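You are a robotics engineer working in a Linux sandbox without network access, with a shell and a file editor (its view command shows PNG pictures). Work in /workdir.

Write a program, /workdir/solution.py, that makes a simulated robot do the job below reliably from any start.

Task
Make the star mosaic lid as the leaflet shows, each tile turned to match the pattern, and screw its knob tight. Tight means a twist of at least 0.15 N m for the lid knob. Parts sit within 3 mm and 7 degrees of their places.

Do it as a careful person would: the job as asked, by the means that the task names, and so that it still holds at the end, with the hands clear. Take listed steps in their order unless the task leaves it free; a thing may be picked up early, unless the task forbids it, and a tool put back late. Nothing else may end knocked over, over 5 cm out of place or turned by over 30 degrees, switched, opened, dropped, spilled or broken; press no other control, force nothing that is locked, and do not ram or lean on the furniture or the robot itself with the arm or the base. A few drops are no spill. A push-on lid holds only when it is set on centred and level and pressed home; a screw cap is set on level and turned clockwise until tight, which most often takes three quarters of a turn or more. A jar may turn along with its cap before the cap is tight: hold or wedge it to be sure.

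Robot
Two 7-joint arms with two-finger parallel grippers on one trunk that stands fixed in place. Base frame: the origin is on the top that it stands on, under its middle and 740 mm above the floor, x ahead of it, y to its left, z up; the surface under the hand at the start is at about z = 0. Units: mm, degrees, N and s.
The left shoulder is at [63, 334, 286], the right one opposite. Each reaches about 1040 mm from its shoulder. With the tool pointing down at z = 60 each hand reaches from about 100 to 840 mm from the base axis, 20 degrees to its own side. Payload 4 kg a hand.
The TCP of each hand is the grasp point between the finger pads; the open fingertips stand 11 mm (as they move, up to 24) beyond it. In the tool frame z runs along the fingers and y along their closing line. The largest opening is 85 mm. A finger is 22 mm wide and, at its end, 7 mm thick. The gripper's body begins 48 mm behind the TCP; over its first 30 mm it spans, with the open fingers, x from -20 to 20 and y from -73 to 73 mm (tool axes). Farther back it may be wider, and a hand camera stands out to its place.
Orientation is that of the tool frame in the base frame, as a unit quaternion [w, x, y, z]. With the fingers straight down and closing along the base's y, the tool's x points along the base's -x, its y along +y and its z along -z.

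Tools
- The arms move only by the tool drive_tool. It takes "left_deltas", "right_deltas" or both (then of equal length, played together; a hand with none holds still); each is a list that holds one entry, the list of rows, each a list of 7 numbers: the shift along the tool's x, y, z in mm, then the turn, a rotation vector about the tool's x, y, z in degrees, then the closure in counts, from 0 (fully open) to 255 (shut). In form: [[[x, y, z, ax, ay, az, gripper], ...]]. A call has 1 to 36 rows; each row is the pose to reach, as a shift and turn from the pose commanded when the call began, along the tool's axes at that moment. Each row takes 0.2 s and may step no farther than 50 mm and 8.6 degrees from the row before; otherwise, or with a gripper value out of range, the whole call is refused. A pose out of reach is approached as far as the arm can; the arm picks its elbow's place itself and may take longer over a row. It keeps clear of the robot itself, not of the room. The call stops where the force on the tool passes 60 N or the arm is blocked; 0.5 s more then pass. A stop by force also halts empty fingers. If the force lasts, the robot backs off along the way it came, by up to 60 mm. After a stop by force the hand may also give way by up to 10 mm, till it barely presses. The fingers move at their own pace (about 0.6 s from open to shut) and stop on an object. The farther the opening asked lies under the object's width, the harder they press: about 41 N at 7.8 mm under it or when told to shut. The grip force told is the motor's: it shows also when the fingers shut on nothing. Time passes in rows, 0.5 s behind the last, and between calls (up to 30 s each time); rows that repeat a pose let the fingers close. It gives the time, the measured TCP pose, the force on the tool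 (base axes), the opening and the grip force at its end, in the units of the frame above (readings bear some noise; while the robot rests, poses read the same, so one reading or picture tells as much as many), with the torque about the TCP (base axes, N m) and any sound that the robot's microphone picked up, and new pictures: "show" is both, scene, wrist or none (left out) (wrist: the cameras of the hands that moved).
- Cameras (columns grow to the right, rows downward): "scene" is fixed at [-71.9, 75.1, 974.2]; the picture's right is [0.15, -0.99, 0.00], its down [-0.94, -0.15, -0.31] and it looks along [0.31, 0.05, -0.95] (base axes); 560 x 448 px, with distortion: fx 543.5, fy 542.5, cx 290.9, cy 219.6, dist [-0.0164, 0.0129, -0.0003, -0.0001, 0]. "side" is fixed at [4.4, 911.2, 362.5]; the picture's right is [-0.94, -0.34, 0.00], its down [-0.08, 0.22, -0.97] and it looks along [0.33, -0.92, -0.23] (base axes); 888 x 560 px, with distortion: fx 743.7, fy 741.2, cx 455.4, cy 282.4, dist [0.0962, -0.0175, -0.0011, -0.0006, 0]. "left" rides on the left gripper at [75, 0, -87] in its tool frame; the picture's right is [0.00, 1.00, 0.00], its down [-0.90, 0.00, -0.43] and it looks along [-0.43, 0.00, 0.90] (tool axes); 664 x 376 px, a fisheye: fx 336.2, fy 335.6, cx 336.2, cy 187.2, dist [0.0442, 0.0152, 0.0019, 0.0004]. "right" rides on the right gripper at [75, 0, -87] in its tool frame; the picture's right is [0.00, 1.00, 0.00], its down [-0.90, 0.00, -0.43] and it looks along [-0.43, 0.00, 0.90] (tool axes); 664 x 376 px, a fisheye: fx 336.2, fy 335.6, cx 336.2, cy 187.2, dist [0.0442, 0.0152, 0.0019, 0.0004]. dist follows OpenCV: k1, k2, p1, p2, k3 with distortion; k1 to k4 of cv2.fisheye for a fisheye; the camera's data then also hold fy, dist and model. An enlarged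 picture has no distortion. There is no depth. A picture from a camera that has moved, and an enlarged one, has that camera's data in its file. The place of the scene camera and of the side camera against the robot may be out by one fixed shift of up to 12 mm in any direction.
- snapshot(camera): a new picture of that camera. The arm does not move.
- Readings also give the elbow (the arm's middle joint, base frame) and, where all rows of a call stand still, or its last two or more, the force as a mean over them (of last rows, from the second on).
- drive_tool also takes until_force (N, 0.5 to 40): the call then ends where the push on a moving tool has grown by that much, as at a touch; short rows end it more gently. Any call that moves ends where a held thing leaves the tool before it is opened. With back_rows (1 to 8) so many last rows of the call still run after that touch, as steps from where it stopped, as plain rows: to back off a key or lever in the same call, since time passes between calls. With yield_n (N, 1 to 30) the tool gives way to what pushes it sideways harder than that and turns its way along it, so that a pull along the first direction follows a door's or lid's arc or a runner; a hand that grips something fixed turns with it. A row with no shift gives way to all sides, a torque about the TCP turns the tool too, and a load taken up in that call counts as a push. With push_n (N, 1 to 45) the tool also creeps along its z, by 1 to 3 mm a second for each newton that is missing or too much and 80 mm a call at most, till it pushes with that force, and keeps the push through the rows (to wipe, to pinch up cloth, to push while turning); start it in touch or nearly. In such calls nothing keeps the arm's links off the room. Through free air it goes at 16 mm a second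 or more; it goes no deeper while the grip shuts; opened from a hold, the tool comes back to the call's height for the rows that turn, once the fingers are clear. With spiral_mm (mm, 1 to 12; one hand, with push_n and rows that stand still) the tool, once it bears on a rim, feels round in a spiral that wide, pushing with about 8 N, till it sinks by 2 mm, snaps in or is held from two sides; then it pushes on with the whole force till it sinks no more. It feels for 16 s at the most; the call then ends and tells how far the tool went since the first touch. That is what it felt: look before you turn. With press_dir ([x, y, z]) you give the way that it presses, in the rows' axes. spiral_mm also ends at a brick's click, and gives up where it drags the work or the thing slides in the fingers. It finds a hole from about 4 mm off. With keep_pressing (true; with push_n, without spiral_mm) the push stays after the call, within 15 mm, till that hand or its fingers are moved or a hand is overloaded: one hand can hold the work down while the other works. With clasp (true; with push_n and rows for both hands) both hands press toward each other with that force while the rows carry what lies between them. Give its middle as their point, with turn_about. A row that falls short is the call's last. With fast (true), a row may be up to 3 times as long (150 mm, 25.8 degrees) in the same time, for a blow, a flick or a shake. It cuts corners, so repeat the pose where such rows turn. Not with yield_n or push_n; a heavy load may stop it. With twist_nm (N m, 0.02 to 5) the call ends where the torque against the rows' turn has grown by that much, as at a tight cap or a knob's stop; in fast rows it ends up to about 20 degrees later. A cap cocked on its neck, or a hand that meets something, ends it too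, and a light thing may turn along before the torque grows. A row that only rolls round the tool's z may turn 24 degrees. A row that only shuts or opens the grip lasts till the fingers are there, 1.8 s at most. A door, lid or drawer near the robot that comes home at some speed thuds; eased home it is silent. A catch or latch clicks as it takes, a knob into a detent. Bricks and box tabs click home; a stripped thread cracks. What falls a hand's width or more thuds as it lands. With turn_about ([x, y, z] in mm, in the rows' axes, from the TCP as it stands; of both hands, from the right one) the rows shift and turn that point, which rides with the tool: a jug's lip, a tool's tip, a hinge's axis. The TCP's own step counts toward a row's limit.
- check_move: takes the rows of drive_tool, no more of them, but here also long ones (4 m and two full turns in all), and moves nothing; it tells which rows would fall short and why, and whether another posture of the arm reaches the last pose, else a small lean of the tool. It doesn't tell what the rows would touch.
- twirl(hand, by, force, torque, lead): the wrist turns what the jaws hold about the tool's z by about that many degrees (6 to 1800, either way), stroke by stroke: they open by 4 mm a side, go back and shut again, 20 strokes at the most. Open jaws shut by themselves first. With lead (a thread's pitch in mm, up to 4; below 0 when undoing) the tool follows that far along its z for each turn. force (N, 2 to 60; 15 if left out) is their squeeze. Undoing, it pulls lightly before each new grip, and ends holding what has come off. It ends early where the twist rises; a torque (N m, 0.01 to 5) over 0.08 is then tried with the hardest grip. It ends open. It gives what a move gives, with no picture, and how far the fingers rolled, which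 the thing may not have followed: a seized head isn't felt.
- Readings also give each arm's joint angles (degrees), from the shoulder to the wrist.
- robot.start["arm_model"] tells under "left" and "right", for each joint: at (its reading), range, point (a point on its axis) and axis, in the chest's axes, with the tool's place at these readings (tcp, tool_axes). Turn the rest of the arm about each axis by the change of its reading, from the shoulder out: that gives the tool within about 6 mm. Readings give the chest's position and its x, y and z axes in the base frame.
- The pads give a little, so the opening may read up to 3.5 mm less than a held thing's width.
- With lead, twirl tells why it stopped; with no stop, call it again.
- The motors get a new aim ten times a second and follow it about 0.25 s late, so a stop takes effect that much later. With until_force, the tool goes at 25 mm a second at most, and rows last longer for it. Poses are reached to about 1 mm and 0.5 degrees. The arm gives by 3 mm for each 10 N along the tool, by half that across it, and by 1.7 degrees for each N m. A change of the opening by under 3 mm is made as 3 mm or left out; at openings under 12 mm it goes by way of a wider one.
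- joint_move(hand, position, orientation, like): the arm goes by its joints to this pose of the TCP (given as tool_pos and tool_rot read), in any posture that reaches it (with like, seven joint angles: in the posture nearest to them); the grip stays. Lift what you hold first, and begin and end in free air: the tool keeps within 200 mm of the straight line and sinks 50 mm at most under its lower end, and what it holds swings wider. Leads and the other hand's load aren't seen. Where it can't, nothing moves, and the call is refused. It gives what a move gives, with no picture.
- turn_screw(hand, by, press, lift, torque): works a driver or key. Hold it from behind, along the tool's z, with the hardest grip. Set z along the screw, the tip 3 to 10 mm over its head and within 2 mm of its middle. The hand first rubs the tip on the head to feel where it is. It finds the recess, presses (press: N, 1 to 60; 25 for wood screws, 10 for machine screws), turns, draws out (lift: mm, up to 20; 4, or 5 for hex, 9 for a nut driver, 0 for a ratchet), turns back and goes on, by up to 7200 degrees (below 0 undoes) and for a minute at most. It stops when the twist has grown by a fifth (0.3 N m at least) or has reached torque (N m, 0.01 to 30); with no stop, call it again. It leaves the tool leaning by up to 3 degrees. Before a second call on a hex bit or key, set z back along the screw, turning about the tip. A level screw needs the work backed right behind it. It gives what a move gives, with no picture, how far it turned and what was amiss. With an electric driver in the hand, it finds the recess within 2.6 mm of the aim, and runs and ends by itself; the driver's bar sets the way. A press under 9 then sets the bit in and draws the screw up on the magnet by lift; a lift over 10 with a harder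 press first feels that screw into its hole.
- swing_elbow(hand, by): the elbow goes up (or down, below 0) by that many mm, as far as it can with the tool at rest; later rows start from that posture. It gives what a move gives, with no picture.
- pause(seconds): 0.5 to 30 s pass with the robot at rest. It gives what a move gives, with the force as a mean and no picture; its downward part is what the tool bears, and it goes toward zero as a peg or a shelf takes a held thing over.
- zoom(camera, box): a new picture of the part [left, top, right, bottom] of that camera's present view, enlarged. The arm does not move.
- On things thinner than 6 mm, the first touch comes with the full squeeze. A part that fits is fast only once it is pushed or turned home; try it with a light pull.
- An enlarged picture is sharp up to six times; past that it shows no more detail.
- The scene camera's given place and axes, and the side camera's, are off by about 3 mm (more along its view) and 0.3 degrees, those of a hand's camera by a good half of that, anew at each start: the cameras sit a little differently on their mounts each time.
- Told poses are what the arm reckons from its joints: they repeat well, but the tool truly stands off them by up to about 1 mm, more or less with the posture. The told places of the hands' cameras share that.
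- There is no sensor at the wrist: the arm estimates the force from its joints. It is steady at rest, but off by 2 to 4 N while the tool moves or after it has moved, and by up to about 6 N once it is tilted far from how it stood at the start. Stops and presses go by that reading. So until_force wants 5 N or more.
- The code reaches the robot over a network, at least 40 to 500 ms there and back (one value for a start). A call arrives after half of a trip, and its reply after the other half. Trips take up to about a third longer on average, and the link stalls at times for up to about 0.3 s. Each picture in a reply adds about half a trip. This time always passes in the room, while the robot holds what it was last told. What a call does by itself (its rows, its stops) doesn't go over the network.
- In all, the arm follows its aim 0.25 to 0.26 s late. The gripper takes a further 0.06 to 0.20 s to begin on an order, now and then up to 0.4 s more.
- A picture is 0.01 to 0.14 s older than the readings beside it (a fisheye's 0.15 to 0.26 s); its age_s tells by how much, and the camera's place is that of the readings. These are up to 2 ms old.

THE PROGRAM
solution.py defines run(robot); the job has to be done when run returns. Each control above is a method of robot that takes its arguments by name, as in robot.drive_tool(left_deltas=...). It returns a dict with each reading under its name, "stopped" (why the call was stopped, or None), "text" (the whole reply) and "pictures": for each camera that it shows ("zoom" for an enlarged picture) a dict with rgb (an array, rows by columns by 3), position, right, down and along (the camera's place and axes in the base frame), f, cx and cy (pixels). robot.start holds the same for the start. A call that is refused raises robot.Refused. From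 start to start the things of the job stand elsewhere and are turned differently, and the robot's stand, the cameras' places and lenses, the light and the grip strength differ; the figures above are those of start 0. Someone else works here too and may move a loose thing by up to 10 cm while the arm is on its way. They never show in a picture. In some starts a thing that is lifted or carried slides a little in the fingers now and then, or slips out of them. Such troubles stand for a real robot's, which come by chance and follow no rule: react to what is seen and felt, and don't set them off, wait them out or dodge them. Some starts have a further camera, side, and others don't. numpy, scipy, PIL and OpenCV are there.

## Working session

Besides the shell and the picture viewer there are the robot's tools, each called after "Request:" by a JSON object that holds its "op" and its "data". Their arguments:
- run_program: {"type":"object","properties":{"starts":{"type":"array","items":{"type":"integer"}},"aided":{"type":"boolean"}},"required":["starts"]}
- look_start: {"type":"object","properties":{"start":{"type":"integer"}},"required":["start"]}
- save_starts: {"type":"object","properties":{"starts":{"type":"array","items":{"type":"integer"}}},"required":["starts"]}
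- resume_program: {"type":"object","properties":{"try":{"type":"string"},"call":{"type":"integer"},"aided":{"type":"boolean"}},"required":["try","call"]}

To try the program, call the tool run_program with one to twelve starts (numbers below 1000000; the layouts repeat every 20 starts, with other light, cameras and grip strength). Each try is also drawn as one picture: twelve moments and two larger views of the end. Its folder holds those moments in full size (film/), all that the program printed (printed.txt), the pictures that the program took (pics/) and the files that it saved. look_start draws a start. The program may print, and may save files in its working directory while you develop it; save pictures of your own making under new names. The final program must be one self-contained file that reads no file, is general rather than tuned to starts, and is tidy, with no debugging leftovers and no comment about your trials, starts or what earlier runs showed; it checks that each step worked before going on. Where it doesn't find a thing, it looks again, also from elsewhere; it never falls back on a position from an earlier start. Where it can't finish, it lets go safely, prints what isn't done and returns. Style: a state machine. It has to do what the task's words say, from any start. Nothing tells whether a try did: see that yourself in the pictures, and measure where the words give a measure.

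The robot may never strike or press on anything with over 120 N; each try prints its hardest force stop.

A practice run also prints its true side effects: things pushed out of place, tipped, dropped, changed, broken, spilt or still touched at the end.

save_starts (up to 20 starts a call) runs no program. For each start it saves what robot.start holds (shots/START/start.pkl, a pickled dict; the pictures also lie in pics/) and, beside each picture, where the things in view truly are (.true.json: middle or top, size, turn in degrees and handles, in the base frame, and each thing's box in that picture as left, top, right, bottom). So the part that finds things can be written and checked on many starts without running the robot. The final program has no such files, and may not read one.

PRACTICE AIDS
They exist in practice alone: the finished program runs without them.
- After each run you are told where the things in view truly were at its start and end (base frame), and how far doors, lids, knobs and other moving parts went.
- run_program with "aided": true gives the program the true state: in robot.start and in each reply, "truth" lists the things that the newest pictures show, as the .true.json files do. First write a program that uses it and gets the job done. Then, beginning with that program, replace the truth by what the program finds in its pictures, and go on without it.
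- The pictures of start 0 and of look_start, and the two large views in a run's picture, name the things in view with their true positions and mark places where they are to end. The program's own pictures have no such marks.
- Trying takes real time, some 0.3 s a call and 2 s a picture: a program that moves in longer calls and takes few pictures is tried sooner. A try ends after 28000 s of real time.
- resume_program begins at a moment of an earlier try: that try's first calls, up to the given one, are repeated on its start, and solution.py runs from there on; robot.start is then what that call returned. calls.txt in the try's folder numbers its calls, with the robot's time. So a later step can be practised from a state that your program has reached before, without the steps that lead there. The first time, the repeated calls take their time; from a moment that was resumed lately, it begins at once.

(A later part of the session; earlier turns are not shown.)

```bash
cd /workdir && cat src/e_job.py
```

```text
# ---------------------------------------------------------------- the plan

CARRY_HEIGHT = STUD_HEIGHT + 7
LOOK_HEIGHT = 75.0
OFFER_X, OFFER_Y, OFFER_Z = 420.0, 185.0, 170.0     # where the right hand offers a bar; the left mirrors it
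KNOB_LEAD, THREAD_LENGTH = 1.0, 4.0
SEATING_TWIST, TIGHTENING_TWIST, PROVING_TWIST = 0.15, 0.35, 0.18
ANY_WAY, ACROSS_Y, ACROSS_X = (0, 90, 180, 270), (0, 180), (90, 270)


@dataclass(eq=False)
class Slot:
    """A part's place in the lid's frame, and how the part gets there."""
    name: str
    kind: Kind
    pose: np.ndarray
    yaws: tuple         # the tool's yaws that leave room for the fingers
    depth: float        # how far the fingertips reach down the part
    path: list          # its offsets from its place on the way in; at the last it is let go
    floor: float = 0.0  # the height of what lies under the fingertips there
    push: float = TOUCH_FORCE

    def __post_init__(self):
        self.gap = np.r_[np.minimum(self.path[-1][:2], 0), 0]   # what is left for later parts to push home
        self.rest = shifted(self.pose, self.gap)
        self.lies = self.rest                                   # where the placed part was last seen

    def stray(self, pose):
        """The way to a part with this pose in the lid's frame, from between where it is left and its place."""
        way = self.kind.middle(pose) - self.kind.middle(self.pose)
        return way - np.clip(way, self.gap, 0)

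    def admits(self, pose, aside, high=2.5, turn=5.0):
        way = self.stray(pose)
        return (norm(way[:2]) < aside and abs(way[2]) < high and abs(self.turn_from(pose)) < turn
                and uprightness(self.kind, pose) > np.cos(np.radians(turn)))

    def turn_from(self, pose):
        return wrap(yaw_of(self.pose) - yaw_of(pose), self.kind.symmetry or 1e-6)


def make_plan():
    """The leaflet's steps. The first two bars are fences that guide the tiles;
    the inner tiles first leave room for the corner tiles, and each later part
    pushes those before it home."""
    def bar(name, yaw, dx, dy):
        pose = level(0, 0, 0, yaw) @ level(BAR_OUT, BAR_ALONG, 0, 90)
        return Slot(f"{name} bar", BAR, pose, ACROSS_Y if yaw % 180 else ACROSS_X, 8.0,
                    [(dx, dy, 10), (0, 0, 10), (0, 0, 0)], push=15.0)

    def point(name, yaw, path):
        return Slot(f"{name} point tile", POINT, level(0, 0, 0, yaw) @ level(TILE_PITCH, 0, 0),
                    ACROSS_X if yaw % 180 else ACROSS_Y, 7.0, path)

    def corner(name, yaw, yaws, floor, path):
        return Slot(f"{name} corner tile", CORNER, level(0, 0, 0, yaw) @ level(TILE_PITCH, TILE_PITCH, 0),
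                    yaws, 4.5, path, floor)

    return [
        bar("far", 0, 0, 0),
        bar("left", 90, -2, 0),
        Slot("centre tile", CENTRE, level(0, 0, 0), ANY_WAY, 7.0,
             [(0, 0, 35), (0, 0, 20), (0, 0, 3), (-0.9, -0.9, 3), (-0.9, -0.9, 0)]),
        point("far", 0, [(-1.5, -2.8, 17), (0.9, -2.8, 17), (0.9, -2.8, 0)]),
        point("left", 90, [(-2.8, -1.5, 17), (-2.8, 0.9, 17), (-2.8, 0.9, 0)]),
        point("right", 270, [(-0.8, -3.5, 3), (-0.8, -1.4, 3), (-0.8, -1.4, 0)]),
        point("near", 180, [(-3.5, -0.8, 3), (-1.4, -0.8, 3), (-1.4, -0.8, 0)]),
        corner("far left", 0, ANY_WAY, BAR.height, [(-2, -2, 15), (-0.4, -0.4, 15)]),
        corner("far right", 270, ACROSS_Y, CORNER.height,
               [(-1.5, -6, 17), (0.6, -6, 17), (0.6, -6, 4), (0.4, 0, 4)]),
        corner("near left", 90, ACROSS_X, CORNER.height,
               [(-6, -1.5, 17), (-6, 0.6, 17), (-6, 0.6, 4), (0, 0.4, 4)]),
        corner("near right", 180, ANY_WAY, CORNER.height, [(-4.5, -4.5, 4), (0, 0, 4)]),
        bar("right", 270, 0, -5),
        bar("near", 180, -5, -2.5),
        Slot("collar", COLLAR, level(0, 0, CENTRE.height), ANY_WAY, 7.0, [(0, 0, 21), (0, 0, 10), (0, 0, 0)]),
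        Slot("knob", KNOB, level(0, 0, CENTRE.height + COLLAR.height), ANY_WAY, 15.5,
             [(0, 0, 11), (0, 0, THREAD_LENGTH)]),
    ]


# ---------------------------------------------------------------- the job

class GiveUp(Exception):
    pass


class Job:
    """The state machine: each state is a method that gives the next one."""

    def __init__(self, robot):
        self.robot = robot
        self.left, self.right = Hand(robot, "left"), Hand(robot, "right")
        self.hand = self.right
        self.todo, self.done = make_plan(), []
        self.sightings = {kind: [] for kind in KINDS}
        self.racks = None
        self.tries = Counter()
        self.part = None    # the pose of the loose part that is taken next
        self.spot = None    # where a lost part is looked for
        self.tight = False

    @property
    def slot(self):
        return self.todo[0]

    @property
    def other(self):
        return self.left if self.hand is self.right else self.right

    def run(self):
        state = self.find_blank
        while state:
            try:
                state = state()
            except Slipped as slip:
                self.spot, state = slip.args[0], self.recover
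            except (Obstructed, self.robot.Refused) as trouble:
                print(f"Backing off: {trouble}")
                state = self.back_off
            except GiveUp as reason:
                print(f"Giving up: {reason}")
                state = None
        self.finish()

    def count(self, what, most):
        key = what, self.slot.name if self.todo else "lid"
        self.tries[key] += 1
        if self.tries[key] > most:
            raise GiveUp("{} failed for the {}".format(*key))
        return self.tries[key]

    def use(self, hand):
        if hand is not self.hand:
            self.hand.park(260 if hand.holds else FLYING_Z)
            self.hand = hand
        return hand

    def hand_for(self, point):
        """The hand on the point's side, unless that is too close to its shoulder."""
        near, far = sorted((self.left, self.right), key=lambda hand: -hand.sign * point[1] - 150 * (hand is self.hand))
        return near if near.ease(upright(*point)) > min(20, far.ease(upright(*point))) else far

    # ------------------------------------------------------------ the blank

    def find_blank(self):
        self.count("finding the blank", 3)
        self.hand = self.right
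        for hand in (self.left, self.right):
            hand.shift((330 - hand.pose[0, 3], 0, 300 - hand.pose[2, 3]), 45.0)
            hand.park()
        picture = self.robot.snapshot(camera="scene")["pictures"]["scene"]
        scene = View(picture, camera_pose(picture))
        finds = search(scene, BLANK_COLOURS, 90, LID_Z_GUESS, (400, 0), (280, 350), 0.5, step=2.5)
        places = [pose[:2, 3] for _, pose in finds[:2]] + [(300, y) for y in (0, 150, -150)]
        for x, y in places:
            self.right.fly(upright(x, y, LID_Z_GUESS + 2 * LOOK_HEIGHT))
            finds = search(self.right.look(wide=True), BLANK_COLOURS, 90, LID_Z_GUESS, (x, y), (120, 150), 0.6, 1.5)
            if finds:
                pose = finds[0][1]
                guess = level(*pose[:3, 3], wrap(yaw_of(pose), 90))
                if self.calibrate(self.right, guess) and self.calibrate(self.use(self.left), self.right.lid):
                    return self.survey
                self.use(self.right)
        return self.find_blank

    def calibrate(self, hand, lid):
        """Looks at the blank from three sides and touches it. That gives the
        blank's pose, and the error of the camera's mount and of its colours."""
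        sights, steps = [], (-8, -4, 0, 4, 8)
        for yaw in hand.sign * np.array([180, 90, 0]):
            hand.fly(lid @ upright(0, 0, LOOK_HEIGHT, yaw))
            view = hand.look()
            seen, edges = max(fit_outline(view, blank_outline, around(lid, steps, steps, (-7, 0, 7)),
                                          (5, 5, 3, 1, 1, 3), reach=3), key=lambda fit: fit[1])
            if edges < 0.6:
                return False
            sights.append((view.pose, inv(seen) @ view.pose))
        wood = sample(view.rgb, view.project(carry(seen, rectangle(35, 35, 0, 2)[0]))[None])
        hand.cast = np.median(chroma(wood[0]), 0) - BLANK_CHROMA

        hand.move(lid @ upright(-32, 0, LOOK_HEIGHT))
        hand.open_to(0)
        hand.feel((0, 0, 32 - LOOK_HEIGHT), 4.0)
        is_touched = hand.feel((0, 0, -20), force=6.0)
        height = hand.pose[2, 3] - tip_length(0)
        hand.rise(height + LOOK_HEIGHT)
        hand.open_to(OPEN)
        if not is_touched or abs(height - seen[2, 3]) > 14:
            return False

        def misfit(x):
            pose, error = lid @ twist(x[:6]), twist(x[6:])
            gaps = [untwist(inv(pose) @ told @ error @ inv(camera)) for told, camera in sights]
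            return np.r_[(np.array(gaps) / (0.2, 0.2, 0.2, 0.1, 0.1, 0.1)).ravel(), (pose[2, 3] - height) / 0.05,
                         pose[2, :2] / 0.0005, x[6:] / (2, 2, 2, 0.3, 0.3, 0.3)]

        x = least_squares(misfit, np.zeros(12)).x
        hand.lid, hand.mount = lid @ twist(x[:6]), hand.mount @ twist(x[6:])
        return True

    def lid_outline(self, eye):
        """What shows of the blank and of the bars that stand in it."""
        boxes = self.placed_boxes(np.eye(4))
        curves = [(*blank_outline(eye), boxes)]
        for slot in self.done:
            if slot.kind is BAR:
                points, tangents = (column[::3] for column in BAR.outline(carry(inv(slot.pose), eye)))
                curves.append((carry(slot.pose, points), tangents @ slot.pose[:3, :3].T,
                               self.placed_boxes(np.eye(4), slot)))
        shown = [~np.any([np.zeros(len(points), bool)] + [box.hides(eye, points) for box in others], 0)
                 for points, _, others in curves]
        return join((points[seen], tangents[seen]) for (points, tangents, _), seen in zip(curves, shown))

    def follow_lid(self, view, blocks):
        """The blank has some play in its nest."""
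        play = (1, 1, 0.002, 0.002, 0.002, 1)
        (pose, edges), = fit_outline(view, self.lid_outline, [self.hand.lid], play, blocks=blocks)
        if edges > 0.4:
            self.hand.lid = pose

    def placed_boxes(self, lid, but=None):
        return [slot.kind.box(lid @ slot.pose, 1.5 if but is None else 0) for slot in self.done if slot is not but]

    def mat_z(self):
        return self.hand.lid[2, 3] - BLANK_THICKNESS

    def scene(self, but=None):
        """All that is known to stand on the mat, apart from the part in work and loose ones of the kind named."""
        lid = self.hand.lid
        things = [(NESTED_BLANK, lid), *((RACK, pose) for pose in self.racks),
                  *((slot.kind, lid @ slot.lies) for slot in self.done)]
        for kind in KINDS:
            if kind is not but:
                others = sum(slot.kind is kind for slot in self.todo[1:])
                things += [(kind, pose) for pose in self.sightings[kind][:others]]
        return Scene(things, lid)

    # ------------------------------------------------------------ loose parts

    def is_on_lid(self, pose):
        return abs(carry(inv(self.hand.lid), pose[:3, 3])).max() < 70

    def survey(self):
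        """Sweeps the mat with both hand cameras and notes what lies there. If
        the next part is not found upright, it is sought lying any way up."""
        attempt = self.count("looking", 7)
        stations = [(self.left, 90, 200), (self.left, -35, 200), (self.right, -35, 0), (self.right, 90, 0),
                    (self.right, 90, -200), (self.right, -35, -200)]
        finds, views = {slot.kind: [] for slot in self.todo}, []
        for hand, x, y in stations if self.hand is self.left else stations[::-1]:
            self.use(hand).fly(hand.lid @ upright(x, y, 140))
            hand.open_to(OPEN)
            views.append(hand.look(wide=True))
            for kind in finds:
                finds[kind] += search(views[-1], kind.colours, kind.symmetry, self.mat_z() + kind.rest,
                                      hand.pose[:2, 3] + (20, 0), (110, 150), 0.42, 1.5)
        for kind, found in finds.items():
            kept = self.sightings[kind] = []
            for _, pose in sorted(found, key=lambda find: -find[0]):
                if not self.is_on_lid(pose) and all(kind.box(other).distance(pose[:3, 3]) > 10 for other in kept):
                    kept.append(pose)
            del kept[sum(slot.kind is kind for slot in self.todo):]
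        if self.racks is None:
            self.racks = list(self.sightings[BAR])
        kind = self.slot.kind
        if self.sightings[kind] and attempt % 3:
            return self.seek
        scene, hunts = self.scene(but=kind), []
        for y in (-200, 0, 200):
            centre = carry(self.hand.lid, (30, y, 0))[:2]
            near = sorted(views, key=lambda view: norm(view.eye[:2] - centre))[:4]
            hunts.append(Hunt(kind, scene, near).best(centre, (150, 120)))
        pose, score = max(hunts, key=lambda hunt: hunt[1])
        self.spot = kind.middle(pose)
        self.forget(self.spot)
        return self.locate if score > kind.proof else self.survey

    def forget(self, point):
        kind = self.slot.kind
        self.sightings[kind] = [pose for pose in self.sightings[kind] if kind.box(pose).distance(point) > 8]

    def choose_grip(self, part, scene=None):
        """The tool's pose on an upright part that suits both its places, or
        None if the scene leaves no room for the fingers."""
        hand, slot, kind = self.hand, self.slot, self.slot.kind
        reach = kind.height - slot.depth + tip_length(kind.width)
        gripper = gripper_skin(kind.width, kind.width + 16)
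        options = []
        for yaw, turn in product(slot.yaws, range(0, 360, kind.symmetry or 15)):
            grip = upright(0, 0, reach, yaw - yaw_of(slot.pose))
            turned = part @ level(0, 0, 0, turn)
            pick = turned @ grip
            at_pick = hand.posture(pick)[6]
            swing, at_lid = hand.turn_between(pick, at_pick, hand.lid @ slot.pose @ grip)
            camera = carry(pick, (100, 0, 0))
            cost = (10 * max(abs(at_pick), abs(at_lid), 110) + abs(swing)
                    + 50 * max(abs(carry(inv(hand.lid), camera)[0]) - 185, 0)
                    + 100 * (hand.crowding(pick) + max(130 - norm(camera - self.other.pose[:3, 3]), 0)))
            if scene is None or scene.clearance(carry(pick, gripper), 1).min() > 0.5:
                options.append((cost, pick, turned))
        return min(options, key=lambda option: option[0])[1:] if options else None

    def seek(self):
        """Takes a close look where a part of the next kind was seen."""
        kind = self.slot.kind
        if not self.sightings[kind]:
            return self.survey
        self.count("seeking", 25)
        sighting = self.sightings[kind].pop(0)
        hand = self.hand if self.other.holds else self.use(self.hand_for(sighting[:3, 3]))
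        pick, _ = self.choose_grip(sighting)
        above = frame(sighting[:3, 3] + (0, 0, LOOK_HEIGHT + BLANK_THICKNESS), pick[:3, :3])
< truncated lines 314-383 >
...  return self.bring if attempt % 4 else self.set_down
        hand.align(stops[0])
        for start, end in zip(stops, stops[1:]):
            by = end[:3, 3] - start[:3, 3]
            if end is stops[-1] and by[2] < -0.5:
                hand.feel(by - (0, 0, 1 + 0.3 * slot.push), force=slot.push)
            elif norm(by) > 0.1 and hand.feel(by) and by[2] < -0.5:
                break
        if slot.kind not in (POINT, CORNER) and hand.pose[2, 3] - stops[-1][2, 3] > 2:
            down = hand.way_to(shifted(hand.pose, (0, 0, -1)))[:3]
            hand.drive(np.zeros(6), rests=3, push_n=slot.push, spiral_mm=2 + (attempt > 1), press_dir=down.tolist())
        if hand.pose[2, 3] - stops[-1][2, 3] > 2.8 and attempt % 6:
            return self.bring
        if slot.kind is KNOB:
            return self.screw
        hand.let_go(7)
        return self.check

    def centre_on_knob(self, axes):
        self.hand.open_to(KNOB.width + 12)
        target = frame(self.tool_at((0, 0, 0))[:3, 3], axes)
        self.hand.move(target, 5.0)
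        self.hand.align(target, 0.6, 2)

    def screw(self):
        """Runs the knob down until the twist rises."""
        hand, axes = self.hand, self.hand.pose[:3, :3]
        hand.holds = None
        for _ in range(4):
            reply = self.robot.twirl(hand=hand.side, by=640, force=60, torque=SEATING_TWIST, lead=KNOB_LEAD)
            is_seated = hand.note(reply)["stopped"]
            self.centre_on_knob(axes)
            if is_seated:
                return self.tighten
        return self.check

    def tighten(self):
        """Twists till the torque has stopped ten strokes; a weak grip slides instead, and gains
        a little with each. The knob then has to withstand more than the twist that is asked."""
        self.count("tightening", 3)
        hand, axes, stops = self.hand, self.hand.pose[:3, :3], 0

        def withstands(torque):
            hand.open_to(0)
            stopped = hand.drive(np.array([0, 0, 0, 0, 0, 60.0]), turn=4.1, twist_nm=torque)
            self.centre_on_knob(axes)
            return bool(stopped)

        for _ in range(24):
            stops += withstands(TIGHTENING_TWIST)
            if stops == 10:
                break
        self.tight = any(withstands(PROVING_TWIST) for _ in range(6))
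        return self.check if self.tight else self.screw

    def trace(self, view, slot):
        """Notes by its colours where a tile lies that is free to slide."""
        lid, span = self.hand.lid, np.arange(-12.0, 13.0)
        poses = np.array(around(slot.rest, span, span))
        match = colour_match(view, slot.kind.own_colours, lid @ slot.rest, lid @ poses, self.placed_boxes(lid, slot))
        slot.lies = poses[np.argmax(match - 0.02 * norm([slot.stray(pose) for pose in poses], axis=1))]

    def is_placed(self, view, slot):
        """Whether the view shows the part in its place. A new point tile has to leave its gap."""
        lid, new = self.hand.lid, slot is self.slot
        aside = 2.0 if new else 3.0
        if slot.kind in (POINT, CORNER):
            self.trace(view, slot)
            if not slot.admits(slot.lies, 2.9):
                return False
        steps = (-3.3, -1.6, 0, 1.6, 3.3)
        pose, edges, colours = fit_part(view, slot.kind, around(lid @ slot.rest, steps, steps), (2,) * 6,
                                        self.placed_boxes(lid, slot),
                                        favour=lambda pose: 0.1 * slot.admits(inv(lid) @ pose, aside))
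        if new and slot.kind is POINT and not self.tries["nudging", slot.name]:
            if norm((inv(lid) @ pose - slot.rest)[:2, 3]) > 1.8:
                return False
        return edges > 0.57 and colours > (0.75 if new else 0.6) and slot.admits(inv(lid) @ pose, aside)

    def check(self):
        """Looks, from more sides if in doubt, whether the new part is in place,
        and the tiles before it too as long as the frame is open."""
        hand, slot = self.hand, self.slot
        self.count("checking", 18)
        hand.rise(hand.lid[2, 3] + LOOK_HEIGHT)
        hand.open_to(OPEN)
        is_open = any(each.kind is BAR for each in self.todo)
        doubted = [slot] + [each for each in self.done if is_open and each.kind in (POINT, CORNER)]
        yaw = yaw_of(inv(hand.lid) @ hand.pose)
        for turn in (0, 120, 240):
            hand.go(hand.lid @ upright(0, 0, LOOK_HEIGHT + 10, yaw + turn))
            view = hand.look()
            self.follow_lid(view, [slot.kind.box(hand.lid @ slot.pose, 3)])
            view.blocks.append(Box(hand.lid, (-2.5, -2.5, 0), (2.5, 2.5, STUD_HEIGHT * (slot.kind is not KNOB))))
            doubted = [each for each in doubted if not self.is_placed(view, each)]
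            if not doubted:
                break
        if slot not in doubted:
            if slot.kind is KNOB and not self.tight:
                return self.screw_again
            self.done = [each for each in self.done if each not in doubted] + [self.todo.pop(0)]
            self.todo[:0] = doubted[::-1]
            if not doubted:
                return self.go_on()
        self.spot = self.slot.kind.middle(hand.lid @ self.slot.pose)
        return self.locate

    def go_on(self):
        """The state for the next part, which may have been laid before."""
        if self.todo:
            return self.check if self.tries["checking", self.slot.name] else self.seek
        return None

    # ------------------------------------------------------------ troubles

    def back_off(self):
        """After a move that was stopped or refused."""
        self.count("moving", 5)
        hand = self.hand
        hand.rise(hand.pose[2, 3] + 30)
        if hand.lid is None or self.other.lid is None:
            return self.find_blank
        if self.other.holds:
            return self.hand_over
        return self.carry_on() if hand.holds else self.survey

    def recover(self):
        """After a slip: both hands make way for the search."""
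        self.count("holding", 6)
        if self.hand.holds:
            self.other.let_go(18, back=60)
        if not self.other.is_near(upright(400, self.other.sign * 520, 290), 50, 360):
            self.other.park(260)
        if self.hand.holds:
            return self.carry_on()
        return self.check if norm((self.hand.lid @ self.slot.pose)[:2, 3] - self.spot[:2]) < 8 else self.locate

    def locate(self):
        """Looks from all round the spot for a part that may lie any way up."""
        self.count("locating", 14)
        slot, kind = self.slot, self.slot.kind
        hand = self.use(self.hand_for(self.spot))
        hand.rise(hand.lid[2, 3] + LOOK_HEIGHT)
        hand.open_to(OPEN)
        views, yaw = [], yaw_of(hand.pose)
        for turn in (0, 90, 180, 270):
            with suppress(Obstructed):
                hand.fly(upright(*self.spot[:2], hand.lid[2, 3] + 115, yaw + turn) @ level(-10, 0, 0))
                views.append(hand.look(wide=True))
        if len(views) < 2:
            return self.survey
        self.part, score = Hunt(kind, self.scene(), views).best(self.spot[:2], (100, 100))
        if score < kind.proof:
            return self.survey
        way, self.spot = norm(kind.middle(self.part) - self.spot), kind.middle(self.part)
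        return self.locate if way > 60 else self.remedy()

    def remedy(self):
        """The state that suits the way in which the part lies."""
        slot, kind, lid = self.slot, self.slot.kind, self.hand.lid
        in_lid, nudges = inv(lid) @ self.part, self.tries["nudging", slot.name]
        if kind is KNOB and norm(slot.stray(in_lid)[:2]) < 10:
            return self.screw_again
        if nudges >= 2 and slot.admits(in_lid, 2.2, 2.5, 7):
            slot.lies = in_lid
            self.done.append(self.todo.pop(0))
            return self.go_on()
        reach = (20, 3 if nudges else 9, 35) if kind in (POINT, CORNER) else (4, 5, 15)
        if slot.admits(in_lid, *reach) and nudges < 4:
            return self.nudge
        self.forget(self.spot)
        standing = level(*self.spot[:2], self.mat_z() + kind.rest, yaw_of(self.part))
        stands = uprightness(kind, self.part) > 0.98 and norm(kind.middle(standing) - self.spot) < 3
        if stands and not self.is_on_lid(standing) and self.tries["looking", slot.name] % 4 < 3:
            self.sightings[kind].insert(0, standing)
            return self.seek
        return self.rescue

    def nudge(self):
        """Presses on a part that lies near its place, and slides it there."""
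        hand, slot, kind = self.hand, self.slot, self.slot.kind
        self.count("nudging", 4)
        middle, goal = kind.middle(self.part), kind.middle(hand.lid @ slot.rest)
        by = level(*goal[:2], 0, slot.turn_from(inv(hand.lid) @ self.part)) @ level(*-middle[:2], 0)
        beside_stud = 11.0 * (kind in (CENTRE, COLLAR))
        touch = upright(*middle + (0, 0, kind.height / 2), yaw_of(hand.pose)) @ level(0, beside_stud, 0)
        hand.slide(touch, by, slot.push)
        return self.check

    def screw_again(self):
        """Takes a new grip on a knob that is on its stud. It is never pulled, as the lid would come along."""
        hand = self.hand
        self.count("screwing", 3)
        hand.open_to(KNOB.width + 16)
        pick, knob = self.choose_grip(hand.lid @ shifted(self.slot.pose, (0, 0, 1.5)))
        return self.screw if hand.take(pick, knob, KNOB.width, 40) else self.check

    def rescue(self):
        """Takes a part that lies awry or hemmed in, by whatever grip is free."""
        self.count("picking up", 10)
        kind = self.slot.kind
        self.spot = kind.middle(self.part)
        hand = self.use(self.hand_for(self.spot))
        options = [option for option in plan_rescue(kind, self.part, self.scene())
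                   if hand.ease(option[0]) > 0 and hand.crowding(option[0]) < 20]
        misses = self.tries["missing", self.slot.name]
        if not options or misses % 3 == 2:
            return self.drag_free
        pick, width, opening = options[min(3 * misses, len(options) - 1)]
        hand.rise(hand.lid[2, 3] + LOOK_HEIGHT)
        hand.go(shifted(pick @ level(0, 0, -25), (0, 0, 45)))
        hand.open_to(opening)
        if hand.take(pick, self.part, width, 25):
            return self.carry_on()
        hand.open_to(opening)
        self.count("missing", 8)
        return self.locate

    def drag_free(self):
        """Drags a part that offers no grip to where it does; or else a little way,
        first toward its higher side, which frees a wedged tile."""
        hand, kind = self.hand, self.slot.kind
        self.count("missing", 8)
        way = plan_escape(kind, self.part, self.scene())
        if way is None:
            axis = max(self.part[:3, :3].T, key=lambda axis: abs(axis[2]))
            downhill = np.degrees(np.arctan2(axis[1] * axis[2], axis[0] * axis[2]))
            way = carry(level(0, 0, 0, downhill + 135 * (self.count("dragging", 8) - 1)), (-8, 0, 0))
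        skin = carry(self.part, kind.skin)
        top = skin[norm(skin[:, :2] - self.spot[:2], axis=1) < 8, 2].max()
        hand.slide(upright(*self.spot[:2], top, yaw_of(hand.pose)), frame(way), TOUCH_FORCE)
        self.spot = self.spot + way
        return self.check if self.is_on_lid(self.part) else self.locate

    def carry_on(self):
        """The state that suits the way in which the part is held."""
        hold = self.hand.hold
        if self.slot.kind is BAR and is_held_upright(hold):
            return self.bring
        return self.hand_over if self.slot.kind is BAR and is_held_by_end(hold) else self.set_down

    def set_down(self):
        """Puts the held part on a free spot of the mat, as near to upright as it will go."""
        self.count("setting down", 8)
        hand, kind, scene = self.hand, self.slot.kind, self.scene()
        angle, _ = best_lean(kind, hand.hold)
        part, gripper = carry(hand.hold, kind.skin[:400]), gripper_skin(hand.width, hand.width + 14)
        options = []
        for x, y, yaw in product(range(-40, 101, 20), range(-260, 141, 15), range(0, 360, 45)):
            pose = hand.lid @ upright(x, y, 0, yaw) @ lean(angle) @ frame(-kind.middle(hand.hold))
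            pose = shifted(pose, (0, 0, self.mat_z() - carry(pose, part)[:, 2].min()))
            crowding = sum(scene.clearance(carry(pose, part), margin).min() < -1 for margin in (8, 16, 24))
            bumps = scene.clearance(carry(pose, gripper), 5).min() < carry(pose, gripper)[:, 2].min() - self.mat_z() - 1
            turn, wrist = hand.turn_between(hand.pose, hand.wrist, pose)
            cost = (300 * crowding + 1000 * bumps + 20 * max(60 - hand.ease(pose), 0) + 500 * max(-pose[0, 2] - 0.1, 0)
                    + norm(pose[:3, 3] - hand.pose[:3, 3]) + abs(turn) / 3 + 2 * max(abs(wrist) - 120, 0))
            options.append((cost, pose))
        options.sort(key=lambda option: option[0])
        _, target = options[10 * self.tries["moving", self.slot.name]]
        lift = BLANK_THICKNESS + CARRY_HEIGHT
        hand.rise(hand.pose[2, 3] + self.mat_z() + lift - carry(hand.pose, part)[:, 2].min())
        hand.move(shifted(target, (0, 0, lift)), 25.0)
        if not hand.feel((0, 0, 8 - lift), 3.0):
            hand.feel((0, 0, -14), force=7.0)
        self.spot = kind.middle(hand.pose @ hand.hold)
        hand.let_go(14, back=30)
        return self.locate

    def hand_over(self):
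        """Turns a bar that is held on its side upright, and offers it to the other hand."""
        attempt = self.count("handing over", 9)
        giver = self.use(self.other if self.other.holds else self.hand)
        side, roll = giver.sign, np.sign(giver.hold[1, 2])
        offer = upright(OFFER_X, -side * OFFER_Y, OFFER_Z, 30 * side + 90 * (1 + side * roll))
        giver.fly(shifted(offer, (0, 0, 95)), 250)
        if attempt % 3 == 0 or not is_held_by_end(giver.hold):
            return self.set_down
        stopped = giver.drive(giver.way_to(offer @ twist((0, 0, 0, -90 * roll, 0, 0))), 20.0)
        if stopped:
            raise Obstructed(stopped)
        giver.note(self.robot.pause(seconds=0.5))
        bar = giver.pose @ giver.hold
        self.sightings[BAR].insert(0, level(*bar[:3, 3], yaw_of(bar)))
        self.hand = self.other
        return self.seek

    def finish(self):
        """Lets go of what is still held, clears the hands away and tells what is not done."""
        self.tries.clear()
        for hand in (self.hand, self.other):
            with suppress(Slipped, Obstructed, self.robot.Refused):
                if hand.holds:
                    self.hand = hand
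                    self.set_down()
            with suppress(Slipped, Obstructed, self.robot.Refused):
                hand.park()
        if self.todo:
            print("Not done:", ", ".join(slot.name for slot in self.todo))


def run(robot):
    Job(robot).run()
```

```bash
cd /workdir && sed -n 310,386p src/e_job.py; cat src/b_parts.py
```

```text
        sighting = self.sightings[kind].pop(0)
        hand = self.hand if self.other.holds else self.use(self.hand_for(sighting[:3, 3]))
        pick, _ = self.choose_grip(sighting)
        above = frame(sighting[:3, 3] + (0, 0, LOOK_HEIGHT + BLANK_THICKNESS), pick[:3, :3])
        hand.fly(above, 300) if self.other.holds else hand.go(above)
        hand.open_to(kind.width + 16)
        view = hand.look()
        finds = search(view, kind.colours, kind.symmetry, sighting[2, 3], sighting[:2, 3], (45, 45), 0.42)
        finds = [pose for _, pose in finds if not self.is_on_lid(pose)]
        for pose in sorted(finds, key=lambda pose: norm(pose[:3, 3] - sighting[:3, 3]))[:2]:
            pose, edges, colours = polish(view, kind, pose)
            if edges > 0.55 and colours > 0.75 and abs(pose[2, 3] - sighting[2, 3]) < 3:
                self.part = level(*pose[:2, 3], sighting[2, 3], yaw_of(pose))
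                self.forget(kind.middle(self.part))
                if self.other.holds:
                    self.other.hold = inv(self.other.pose) @ self.part
                    if not is_held_by_end(self.other.hold):
                        return self.hand_over
                if norm(pose[:2, 3] - hand.pose[:2, 3]) < 12:
                    return self.grasp
                self.sightings[kind].insert(0, self.part)
                return self.seek
        return self.hand_over if self.other.holds else self.survey

    def grasp(self):
        """Takes an upright part, from the mat, its rack or the other hand."""
        hand, kind = self.hand, self.slot.kind
        self.count("grasping", 8)
        grip = self.choose_grip(self.part, self.scene())
        if grip is None:
            return self.rescue
        top = hand.pose[2, 3]
        if not hand.take(*grip, kind.width, self.slot.depth + 30):
            hand.open_to(kind.width + 16)
            hand.rise(top)
            return self.hand_over if self.other.holds else self.survey
        if self.other.holds:
            self.other.note(self.robot.pause(seconds=0.5))
            self.other.let_go(18, back=60)
            self.other.park(260)
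        return self.bring

    # ------------------------------------------------------------ placing

    def tool_at(self, offset):
        """The tool's pose with the held part at this offset from its place,
        raised if the fingertips would touch what lies under them."""
        lid, slot = self.hand.lid, self.slot
        pose = shifted(slot.pose, offset) @ inv(self.hand.hold)
        lowest = min(box.corners()[:, 2].min() for box in finger_boxes(pose, slot.kind.width))
        return lid @ shifted(pose, (0, 0, max(0, slot.floor + 0.8 - lowest)))

    def bring(self):
        """Carries the part over its place, and sees how it sits in the fingers."""
        hand, slot, kind = self.hand, self.slot, self.slot.kind
        self.count("placing", 14)
        hover = self.tool_at((*slot.path[0][:2], CARRY_HEIGHT + kind.hangs - slot.pose[2, 3]))
        hand.rise(hover[2, 3])
        hand.move(hover, 25.0)
        view = hand.look()
        view.blocks = finger_boxes(hand.pose, hand.width + 1) + view.blocks[2:]
        hand.hold = inv(hand.pose) @ fit_held(view, kind, hand.pose, hand.hold)
        self.follow_lid(view, [kind.box(hand.pose @ hand.hold, 1.5)])
        return self.insert if hand.hold[2, 2] < -0.95 else self.set_down

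    def insert(self):
        """Leads the part along its path, feeling its way. Further tries aim a little aside."""
        hand, slot = self.hand, self.slot
        attempt = self.tries["placing", slot.name]
        aside = carry(level(0, 0, 0, 90 * attempt), (0.9 * (attempt > 2), 0, 0))
        stops = [self.tool_at(offset + aside) for offset in slot.path]
        hand.align(shifted(stops[0], (0, 0, max(0, hand.pose[2, 3] - stops[0][2, 3]))), 0.8, 3)
        if hand.feel(stops[0][:3, 3] - hand.pose[:3, 3], 2.0):
            return self.bring if attempt % 4 else self.set_down
        hand.align(stops[0])
        for start, end in zip(stops, stops[1:]):
            by = end[:3, 3] - start[:3, 3]
# ---------------------------------------------------------------- the kit

MAT, GREEN, RED, YELLOW, BLUE, WOOD, GREY, PLAIN = range(8)

MAT_LOW, MAT_HIGH = (-100, -302, -500), (190, 308, 500)     # the room over the mat, in the lid's frame
BLANK_THICKNESS = 12.0
LID_Z_GUESS = 39.0
STUD_HEIGHT = 33.0
PEG_LENGTH = 8.0
TILE_PITCH = 30.3
BAR_OUT, BAR_ALONG, PEG_OUT = 52.6, 7.12, 32.0
HOLES = np.array([carry(level(0, 0, 0, yaw), (BAR_OUT, BAR_ALONG + side * PEG_OUT, 0))
                  for yaw in (0, 90, 180, 270) for side in (1, -1)])


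def head_outlines(centres, radius, half_height, eye):
    """The upper outlines of egg-shaped match heads, seen from the eye."""
    size = np.array([radius, radius, half_height])
    sight = (eye - centres) / size
    across = np.cross(sight, (1e-4, 0, 1))
    up = np.cross(across, sight)
    across, up = (v[:, None] / norm(v, axis=1)[:, None, None] for v in (across, up))
    a = np.radians(np.arange(18, 180, 36))[:, None]
    points = centres[:, None] + size * (across * np.cos(a) + up * np.sin(a))
    tangents = size * (up * np.cos(a) - across * np.sin(a))
    tangents /= norm(tangents, axis=2, keepdims=True)
    return points.reshape(-1, 3), tangents.reshape(-1, 3)


def foot_outlines(hx, hy, eye):
    """The lower edges of those faces of a block that look at the eye."""
    facing = (eye[0] - hx, eye[1] - hy, -eye[0] - hx, -eye[1] - hy)
    return [segment(a, b, 1.0) for (a, b), lead in zip(sides(hx, hy, 0), facing) if lead > 12]


def patch(points, colour, weight):
    """Rows of x, y, z, colour and weight: where a thing shows which colour."""
    count = len(points)
    return np.c_[points, np.broadcast_to(colour, count), np.full(count, weight / count)]


class Body:
    """A thing as points on its skin, one to the square mm, with their normals and colours."""

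    def __init__(self, skin, paint=lambda x, y, z: WOOD):
        order = np.random.default_rng(0).permutation(len(skin[0]))
        self.skin, self.normals = skin[0][order], skin[1][order]
        self.paint = np.array([paint(*point) for point in self.skin])


class Kind(Body):
    """A kind of part: its size, its outline from a point of view, and its colours from above."""
    name = ""
    half = (0.0, 0.0)
    height = 0.0
    symmetry = 360      # the turn after which it looks the same; 0 if round
    hangs = 0.0         # how far pegs stand out below its underside
    rest = 0.0          # its underside's height over the mat as it is laid out
    proof = 0.3         # the score from which a hunt for it counts as a find

    @property
    def width(self):
        return 2 * self.half[1]

    @property
    def own_colours(self):
        return self.colours[~np.isin(self.colours[:, 3], (PLAIN, MAT))]

    def middle(self, pose):
        return carry(pose, (0, 0, self.height / 2))

    def box(self, pose, margin=0.0):
        hx, hy = self.half
        return Box(pose, (-hx - margin, -hy - margin, 0.3),
                   (hx + margin, hy + margin, self.height + margin))


class Tile(Kind):
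    half, height = (15.0, 15.0), 14.0

    def __init__(self, name, symmetry, colour_at):
        super().__init__(block_skin((-15, -15, 0), (15, 15, 14)),
                         lambda x, y, z: colour_at(round(x * 0.29), round(y * 0.29)) if z > 10 else WOOD)
        self.name, self.symmetry = name, symmetry
        cells = [(i, j) for i in range(-4, 5) for j in range(-4, 5) if colour_at(i, j) != WOOD]
        self.heads = np.array([(i * 30 / 9, j * 30 / 9, 11.6) for i, j in cells])
        self.colours = np.r_[patch(self.heads + (0, 0, 1), [colour_at(*c) for c in cells], 0.75),
                             patch(rectangle(17.5, 17.5, 13, 3)[0], PLAIN, 0.25)]

    def outline(self, eye):
        return join([head_outlines(self.heads, 1.62, 2.0, eye)] + foot_outlines(14.95, 14.95, eye))


class Bar(Kind):
    name, half, height, symmetry = "frame bar", (52.5, 7.0), 24.0, 180
    hangs, rest, proof = PEG_LENGTH, 9.0, 0.22

    def __init__(self):
        pegs = [block_skin((x - 3, -3, -PEG_LENGTH), (x + 3, 3, 0)) for x in (-PEG_OUT, PEG_OUT)]
        super().__init__(join([block_skin((-52.5, -7, 0), (52.5, 7, 24)), *pegs]),
                         lambda x, y, z: RED if z > 20 and (abs(x) > 50 or abs(y) > 4) else WOOD)
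        self.heads = np.array([((i - 16.5) * 3.088, y, 21.3) for i in range(34) for y in (-5.95, 5.95)]
                              + [(x, y, 21.3) for x in (-51.4, 51.4) for y in (-3, 0, 3)])
        self.colours = np.r_[patch(self.heads + (0, 0, 1), RED, 0.5),
                             patch(rectangle(47, 2, 22.5, 3)[0], WOOD, 0.3),
                             patch(rectangle(55.5, 10.5, 22.5, 3)[0], PLAIN, 0.2)]

    def outline(self, eye):
        return join([head_outlines(self.heads, 1.48, 2.0, eye)] + foot_outlines(52.4, 6.95, eye))


class Round(Kind):
    """A turned part; its rims are given as radius, height, and first and last
    angle of their visible arcs, counted from the side of the eye."""
    symmetry, proof = 0, 0.4

    def __init__(self, name, profile, colour, rims, colours):
        super().__init__(turned_skin(profile), lambda x, y, z: colour)
        radius, self.height = np.max(profile, 0).astype(float)
        self.name, self.half = name, (radius, radius)
        self.rims, self.colours = rims, np.concatenate(colours)

    def outline(self, eye):
        bearing = np.degrees(np.arctan2(eye[1], eye[0]))
        return join(circle((0, 0, z), r, int(r * (b - a) / 35), bearing + a, bearing + b)
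                    for r, z, a, b in self.rims)


def ring(radius, z):
    return circle((0, 0, z), radius, 24)[0]


BAR = Bar()
CENTRE = Tile("centre tile", 90, lambda i, j: WOOD if max(abs(i), abs(j)) <= 1 else BLUE)
POINT = Tile("point tile", 360, lambda i, j: RED if 2 * abs(j) <= 4 - i else GREEN)
CORNER = Tile("corner tile", 360, lambda i, j: YELLOW if i + j <= 0 else GREEN)
COLLAR = Round("collar", [(3, 0), (9, 0), (9, 10), (3, 10)], WOOD,
               [(8.93, 1, -70, 70), (8.93, 9, 110, 250), (3.45, 10, 0, 360), (8.0, 10, -70, 70)],
               [patch(ring(6.5, 7), WOOD, 0.5), patch(ring(13.5, 5), MAT, 0.5)])
KNOB = Round("knob", [(2, 0), (13, 0), (13, 12), (8, 16.5), (0, 18)], RED,
             [(13.04, 0.4, -65, 65), (13.04, 12.0, 0, 360)],
             [patch(np.r_[ring(5, 7), ring(11.5, 7)], RED, 0.65), patch(ring(17.5, 7), PLAIN, 0.35)])
KINDS = (BAR, CENTRE, POINT, CORNER, COLLAR, KNOB)

RACK = Body(drilled(block_skin((-48, -9, -BAR.rest), (48, 9, 0)), [(-PEG_OUT, 0), (PEG_OUT, 0)]))
NESTED_BLANK = Body(drilled(join([block_skin((-60, -60, -BLANK_THICKNESS), (60, 60, 0)),
                                  block_skin((-72.4, -36, -BLANK_THICKNESS), (72.4, 36, -4)),
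                                  block_skin((-36, -72.4, -BLANK_THICKNESS), (36, 72.4, -4)),
                                  block_skin((-2, -2, 0), (2, 2, STUD_HEIGHT))]), HOLES))
BLANK_CHROMA = (0.22, -0.46)
BLANK_COLOURS = np.r_[
    patch(np.concatenate([rectangle(r, r, 0, 6)[0] for r in (57, 46, 35, 24, 13)]), WOOD, 0.5),
    patch(np.concatenate([carry(level(0, 0, 0, yaw), [(x, y, 0) for x in (64, 70) for y in (-56, -50, 50, 56)]
                                + [(77, y, 0) for y in range(-30, 31, 10)])
                          for yaw in (0, 90, 180, 270)]), MAT, 0.5)]


def blank_outline(eye):
    return join([circle(hole, 3.2, 20) for hole in HOLES]
                + [rectangle(60, 60, 0, 3), circle((0, 0, STUD_HEIGHT), 1.97, 20)])
```

```bash
cd /workdir && cat src/d_hand.py; ls shots | wc -l; ls shots | head -80 | tr '\n' ' '; ls runs/044_start517 runs/044_start517/pics | head -80
```

```text
# ---------------------------------------------------------------- the hands

OPEN = 85.0
SHOULDER = (60.0, 330.0)
FLYING_Z = 175.0
ZOOM_BOX = [170, 10, 500, 340]
TOUCH_FORCE = 9.0


class Slipped(Exception):
    """The held part has left the fingers."""


class Obstructed(Exception):
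    """A move that was meant to be free was stopped."""


def tip_length(width):
    """How far the fingertips stand beyond the TCP at this opening."""
    return np.interp(width, (0, 25, 32.5, 38.4, 45.1, 58.5, 72.5, 85.1),
                     (23.9, 23.8, 23.3, 22.6, 21.6, 19.1, 15.4, 10.7))


def finger_boxes(pose, width):
    return [Box(pose, (-11.5, near, -14), (11.5, near + 7.5, tip_length(width)))
            for near in (width / 2, -width / 2 - 7.5)]


def gripper_skin(width, opening):
    """Points on the fingers as they shut from the opening to the width, and on
    their links, the gripper's body, the camera and the wrist."""
    near, far, links, tip = width / 2 + 1.5, opening / 2 + 7.5, opening / 2 + 32, tip_length(width)
    blocks = [((-11, near, -14), (11, far, tip), 2.5), ((-11, -far, -14), (11, -near, tip), 2.5),
              ((-18, -links, -48), (18, links, -10), 8), ((-40, -60, -110), (40, 60, -48), 15),
              ((40, -25, -115), (100, 25, -70), 10), ((-48, -48, -280), (48, 48, -110), 30)]
    return np.concatenate([block_skin(*block)[0] for block in blocks])


class Hand:
    """One arm with its gripper and its camera."""

    def __init__(self, robot, side):
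        self.robot, self.side = robot, side
        self.sign = 1 if side == "left" else -1
        self.lid = None         # the lid's pose as this arm reckons it
        self.closure = 0
        self.holds = None       # the width of what the fingers hold
        self.hold = None        # and its pose in the tool's frame
        self.pose = np.eye(4)
        self.note(robot.start)
        self.mount = inv(self.pose) @ camera_pose(robot.start["pictures"][side])
        self.cast = np.zeros(2)

    def note(self, reply):
        before = self.pose[:3, 3]
        w, x, y, z = reply[f"{self.side}_tool_rot"]
        self.pose = frame(reply[f"{self.side}_tool_pos"], Rotation.from_quat((x, y, z, w)).as_matrix())
        self.width = reply[f"{self.side}_gripper_width"]
        self.wrist = reply[f"{self.side}_joint angles"][6]
        if self.holds and self.width < self.holds - 5:
            self.holds = None
            back = before - self.pose[:3, 3]
            raise Slipped((self.pose @ self.hold)[:3, 3] + back * 55 / max(norm(back), 55))
        return reply

    def drive(self, way, step=45.0, turn=8.4, rests=0, **options):
        """Shifts and turns the tool along its own axes, by step mm and turn degrees a row
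        at most, and stays for some more rows. Gives why it was stopped, or None."""
        count = min(int(max(norm(way[:3]) / step, norm(way[3:]) / turn)) + 1, 36 - rests)
        rows = [[*map(float, np.multiply(way, min(k / count, 1))), self.closure]
                for k in range(1, count + rests + 1)]
        return self.note(self.robot.drive_tool(**{f"{self.side}_deltas": [rows]}, **options))["stopped"]

    def way_to(self, target):
        return untwist(inv(self.pose) @ target)

    def shift(self, by, step=15.0, **options):
        return self.drive(self.way_to(shifted(self.pose, by)), step, **options)

    def from_shoulder(self, pose):
        """The level way from the shoulder to the wrist, as if this were the left arm."""
        return carry(pose, (0, 0, -280))[:2] * (1, self.sign) - SHOULDER

    def posture(self, pose):
        """Rough joint angles at this pose, with the elbow up and a little outward."""
        ahead, outward = self.from_shoulder(pose)
        bearing = np.degrees(np.arctan2(-outward, ahead))
        return [bearing - 20, 32, -30, 105, 22, 48, wrap(160 - self.sign * yaw_of(pose) - bearing)]

    def ease(self, pose):
        """How far a low pose of the tool lies within the arm's reach."""
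        distance = norm(self.from_shoulder(pose))
        return min(distance - 225, 712 - distance)

    def crowding(self, pose):
        """How much too near the camera is to the foot of the other arm."""
        return max(165 - norm(carry(pose, (100, 0, -90))[:2] * (1, -self.sign) - SHOULDER), 0)

    def turn_between(self, start, wrist, target):
        """The turn about the vertical from one pose to another that the wrist
        has room for, and about where the wrist then stands."""
        turns = wrap(yaw_of(target) - yaw_of(start)) + np.array([0, -360, 360])
        wrists = wrist - 0.85 * (self.sign * turns + self.posture(target)[0] - self.posture(start)[0])
        best = np.argmin(np.maximum(abs(wrists), 155))
        return turns[best], wrists[best]

    def is_near(self, target, distance, angle):
        way = self.way_to(target)
        return norm(way[:3]) < distance and norm(way[3:]) < angle

    def move(self, target, step=45.0):
        """Goes straight to the target through free air, or else by way of fly."""
        turn, _ = self.turn_between(self.pose, self.wrist, target)
        halfway = frame((self.pose[:3, 3] + target[:3, 3]) / 2, (level(0, 0, 0, turn / 2) @ self.pose)[:3, :3])
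        for pose in (halfway, target) if abs(turn) > 150 else (target,):
            stopped = self.drive(self.way_to(pose), step)
            if stopped:
                raise Obstructed(stopped)
        if not self.is_near(target, 5, 3):
            self.fly(target)

    def rise(self, z, step=15.0):
        if self.pose[2, 3] < z - 1:
            self.shift((0, 0, z - self.pose[2, 3]), step)

    def swing(self, target):
        """Goes to the target by the joints, into a fresh posture. Tells whether the arm found a way."""
        x, y, z, w = Rotation.from_matrix(target[:3, :3]).as_quat().tolist()
        try:
            self.note(self.robot.joint_move(hand=self.side, position=target[:3, 3].tolist(), orientation=[w, x, y, z],
                                            like=np.clip(self.posture(target), -170, 170).tolist()))
        except self.robot.Refused:
            return False
        return self.is_near(target, 10, 5)

    def fly(self, target, height=FLYING_Z):
        """Swings high over the target, if need be by way of open space, and goes down to it."""
        self.rise(height, 45.0)
        over = shifted(target, (0, 0, max(0, height - target[2, 3])))
        detours = [upright(420, (self.pose[1, 3] + target[1, 3]) / 2, z, yaw_of(target) + turn)
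                   for z, turn in ((300, 0), (360, 90), (330, -90))]
        if self.swing(over) or any(self.swing(detour) and self.swing(over) for detour in detours):
            if not self.is_near(target, 3, 2):
                self.drive(self.way_to(target), 30.0)
        if not self.is_near(target, 5, 3):
            raise Obstructed(f"the {self.side} hand does not get to its aim")

    def go(self, target):
        (self.move if self.is_near(target, 90, 50) else self.fly)(target)

    def align(self, target, tolerance=0.35, tries=4):
        """Works off the small error that a move leaves."""
        for _ in range(tries):
            way = self.way_to(target)
            if max(norm(way[:2]), abs(way[2]) / 1.7, norm(way[3:5]) / 2, abs(way[5])) < tolerance:
                break
            self.drive(0.8 * way, 2.0, rests=1)

    def feel(self, by, step=1.0, force=TOUCH_FORCE):
        """Shifts the tool slowly until it is there or meets something."""
        return self.shift(by, step, until_force=force)

    def open_to(self, width):
        self.holds = None
        closure = int(np.clip(round(255 * (1 - width / OPEN)), 0, 255))
        if closure != self.closure or abs(self.width - width) > 3:
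            self.closure = closure
            self.drive(np.zeros(6), rests=1)

    def take(self, pick, part, width, approach):
        """Comes along the tool's z to the pick and grips the part there.
        Tells whether the fingers hold a thing of that width."""
        self.go(pick @ level(0, 0, -approach))
        if self.feel(pick[:3, 3] - self.pose[:3, 3], 3.0):
            return False
        self.align(pick, 0.45, 2)
        self.open_to(0)
        if -3.5 < self.width - width < 1.5:
            self.holds, self.hold = width, shifted(inv(pick) @ part, self.way_to(pick)[:3] * (1, 0, 1))
        return bool(self.holds)

    def slide(self, touch, by, force):
        """Presses the shut fingers down on a thing, with their tips about at the
        pose touch, and drags it by a motion that is given in the base frame."""
        clear = self.lid[2, 3] + STUD_HEIGHT + 32
        pick = touch @ level(0, 0, -tip_length(0))
        above = shifted(pick, (0, 0, max(clear - pick[2, 3], 15)))
        self.go(shifted(above, (0, 0, 10)))
        self.open_to(0)
        self.align(above, 0.8, 3)
        if self.feel(pick[:3, 3] - above[:3, 3] - (0, 0, 8), 2.0, 6.0):
            self.drive(self.way_to(by @ self.pose), 1.5, 3.0, rests=3, push_n=force)
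        self.rise(above[2, 3])

    def let_go(self, room, back=0.0):
        """Opens the fingers by some room, and draws them back along the tool's z."""
        self.open_to(self.width + room)
        if back:
            self.drive(np.array([0, 0, -back, 0, 0, 0]), 15.0)

    def blocks(self):
        half = self.width / 2
        return [*finger_boxes(self.pose, self.width),
                Box(self.pose, (-20, half, -48), (20, 75, -10)),
                Box(self.pose, (-20, -75, -48), (20, -half, -10)),
                Box(self.pose, (-38, -75, -80), (38, 75, -48))]

    def look(self, wide=False):
        self.note(self.robot.pause(seconds=0.6))
        if wide:
            picture = self.robot.snapshot(camera=self.side)["pictures"][self.side]
        else:
            picture = self.robot.zoom(camera=self.side, box=ZOOM_BOX)["pictures"]["zoom"]
        return View(picture, self.pose @ self.mount, self.cast, self.blocks())

    def park(self, height=FLYING_Z):
        self.fly(upright(400, self.sign * 520, 290, self.sign * 90), height)


20
0 1 10 11 12 13 14 15 16 17 18 19 2 3 4 5 6 7 8 9 runs/044_start517:
calls.txt
film
film.png
pics
printed.txt
solution.py

runs/044_start517/pics:
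000_left.json
000_left.png
000_right.json
000_right.png
000_scene.json
000_scene.png
000_side.json
000_side.png
006_scene.json
006_scene.png
010_right.json
010_right.png
013_right.json
013_right.png
017_right.json
017_right.png
020_right.json
020_right.png
024_right.json
024_right.png
030_scene.json
030_scene.png
034_right.json
034_right.png
037_right.json
037_right.png
041_right.json
041_right.png
044_right.json
044_right.png
048_right.json
048_right.png
054_scene.json
054_scene.png
058_right.json
058_right.png
061_right.json
061_right.png
065_right.json
065_right.png
068_right.json
068_right.png
072_right.json
072_right.png
```

Request:
{"op": "save_starts", "data": {"starts": [517,1001,1002,1003,1004,1005,1006,1007,1008,1009,1010,1011,1012,1013,1014,1015,1016,1017,1018,1019]}}

```text
shots/517: start.pkl, pics/000_scene.true.json, pics/000_right.true.json, pics/000_left.true.json, pics/000_side.true.json
shots/1001: start.pkl, pics/000_scene.true.json, pics/000_right.true.json, pics/000_left.true.json, pics/000_side.true.json
shots/1002: start.pkl, pics/000_scene.true.json, pics/000_right.true.json, pics/000_left.true.json, pics/000_side.true.json
shots/1003: start.pkl, pics/000_scene.true.json, pics/000_right.true.json, pics/000_left.true.json, pics/000_side.true.json
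shots/1004: start.pkl, pics/000_scene.true.json, pics/000_right.true.json, pics/000_left.true.json, pics/000_side.true.json
shots/1005: start.pkl, pics/000_scene.true.json, pics/000_right.true.json, pics/000_left.true.json, pics/000_side.true.json
shots/1006: start.pkl, pics/000_scene.true.json, pics/000_right.true.json, pics/000_left.true.json, pics/000_side.true.json
shots/1007: start.pkl, pics/000_scene.true.json, pics/000_right.true.json, pics/000_left.true.json, pics/000_side.true.json
shots/1008: start.pkl, pics/000_scene.true.json, pics/000_right.true.json, pics/000_left.true.json, pics/000_side.true.json
shots/1009: start.pkl, pics/000_scene.true.json, pics/000_right.true.json, pics/000_left.true.json, pics/000_side.true.json
shots/1010: start.pkl, pics/000_scene.true.json, pics/000_right.true.json, pics/000_left.true.json, pics/000_side.true.json
shots/1011: start.pkl, pics/000_scene.true.json, pics/000_right.true.json, pics/000_left.true.json, pics/000_side.true.json
shots/1012: start.pkl, pics/000_scene.true.json, pics/000_right.true.json, pics/000_left.true.json, pics/000_side.true.json
shots/1013: start.pkl, pics/000_scene.true.json, pics/000_right.true.json, pics/000_left.true.json, pics/000_side.true.json
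shots/1014: start.pkl, pics/000_scene.true.json, pics/000_right.true.json, pics/000_left.true.json, pics/000_side.true.json
shots/1015: start.pkl, pics/000_scene.true.json, pics/000_right.true.json, pics/000_left.true.json, pics/000_side.true.json
shots/1016: start.pkl, pics/000_scene.true.json, pics/000_right.true.json, pics/000_left.true.json, pics/000_side.true.json
shots/1017: start.pkl, pics/000_scene.true.json, pics/000_right.true.json, pics/000_left.true.json, pics/000_side.true.json
shots/1018: start.pkl, pics/000_scene.true.json, pics/000_right.true.json, pics/000_left.true.json, pics/000_side.true.json
shots/1019: start.pkl, pics/000_scene.true.json, pics/000_right.true.json, pics/000_left.true.json, pics/000_side.true.json
```

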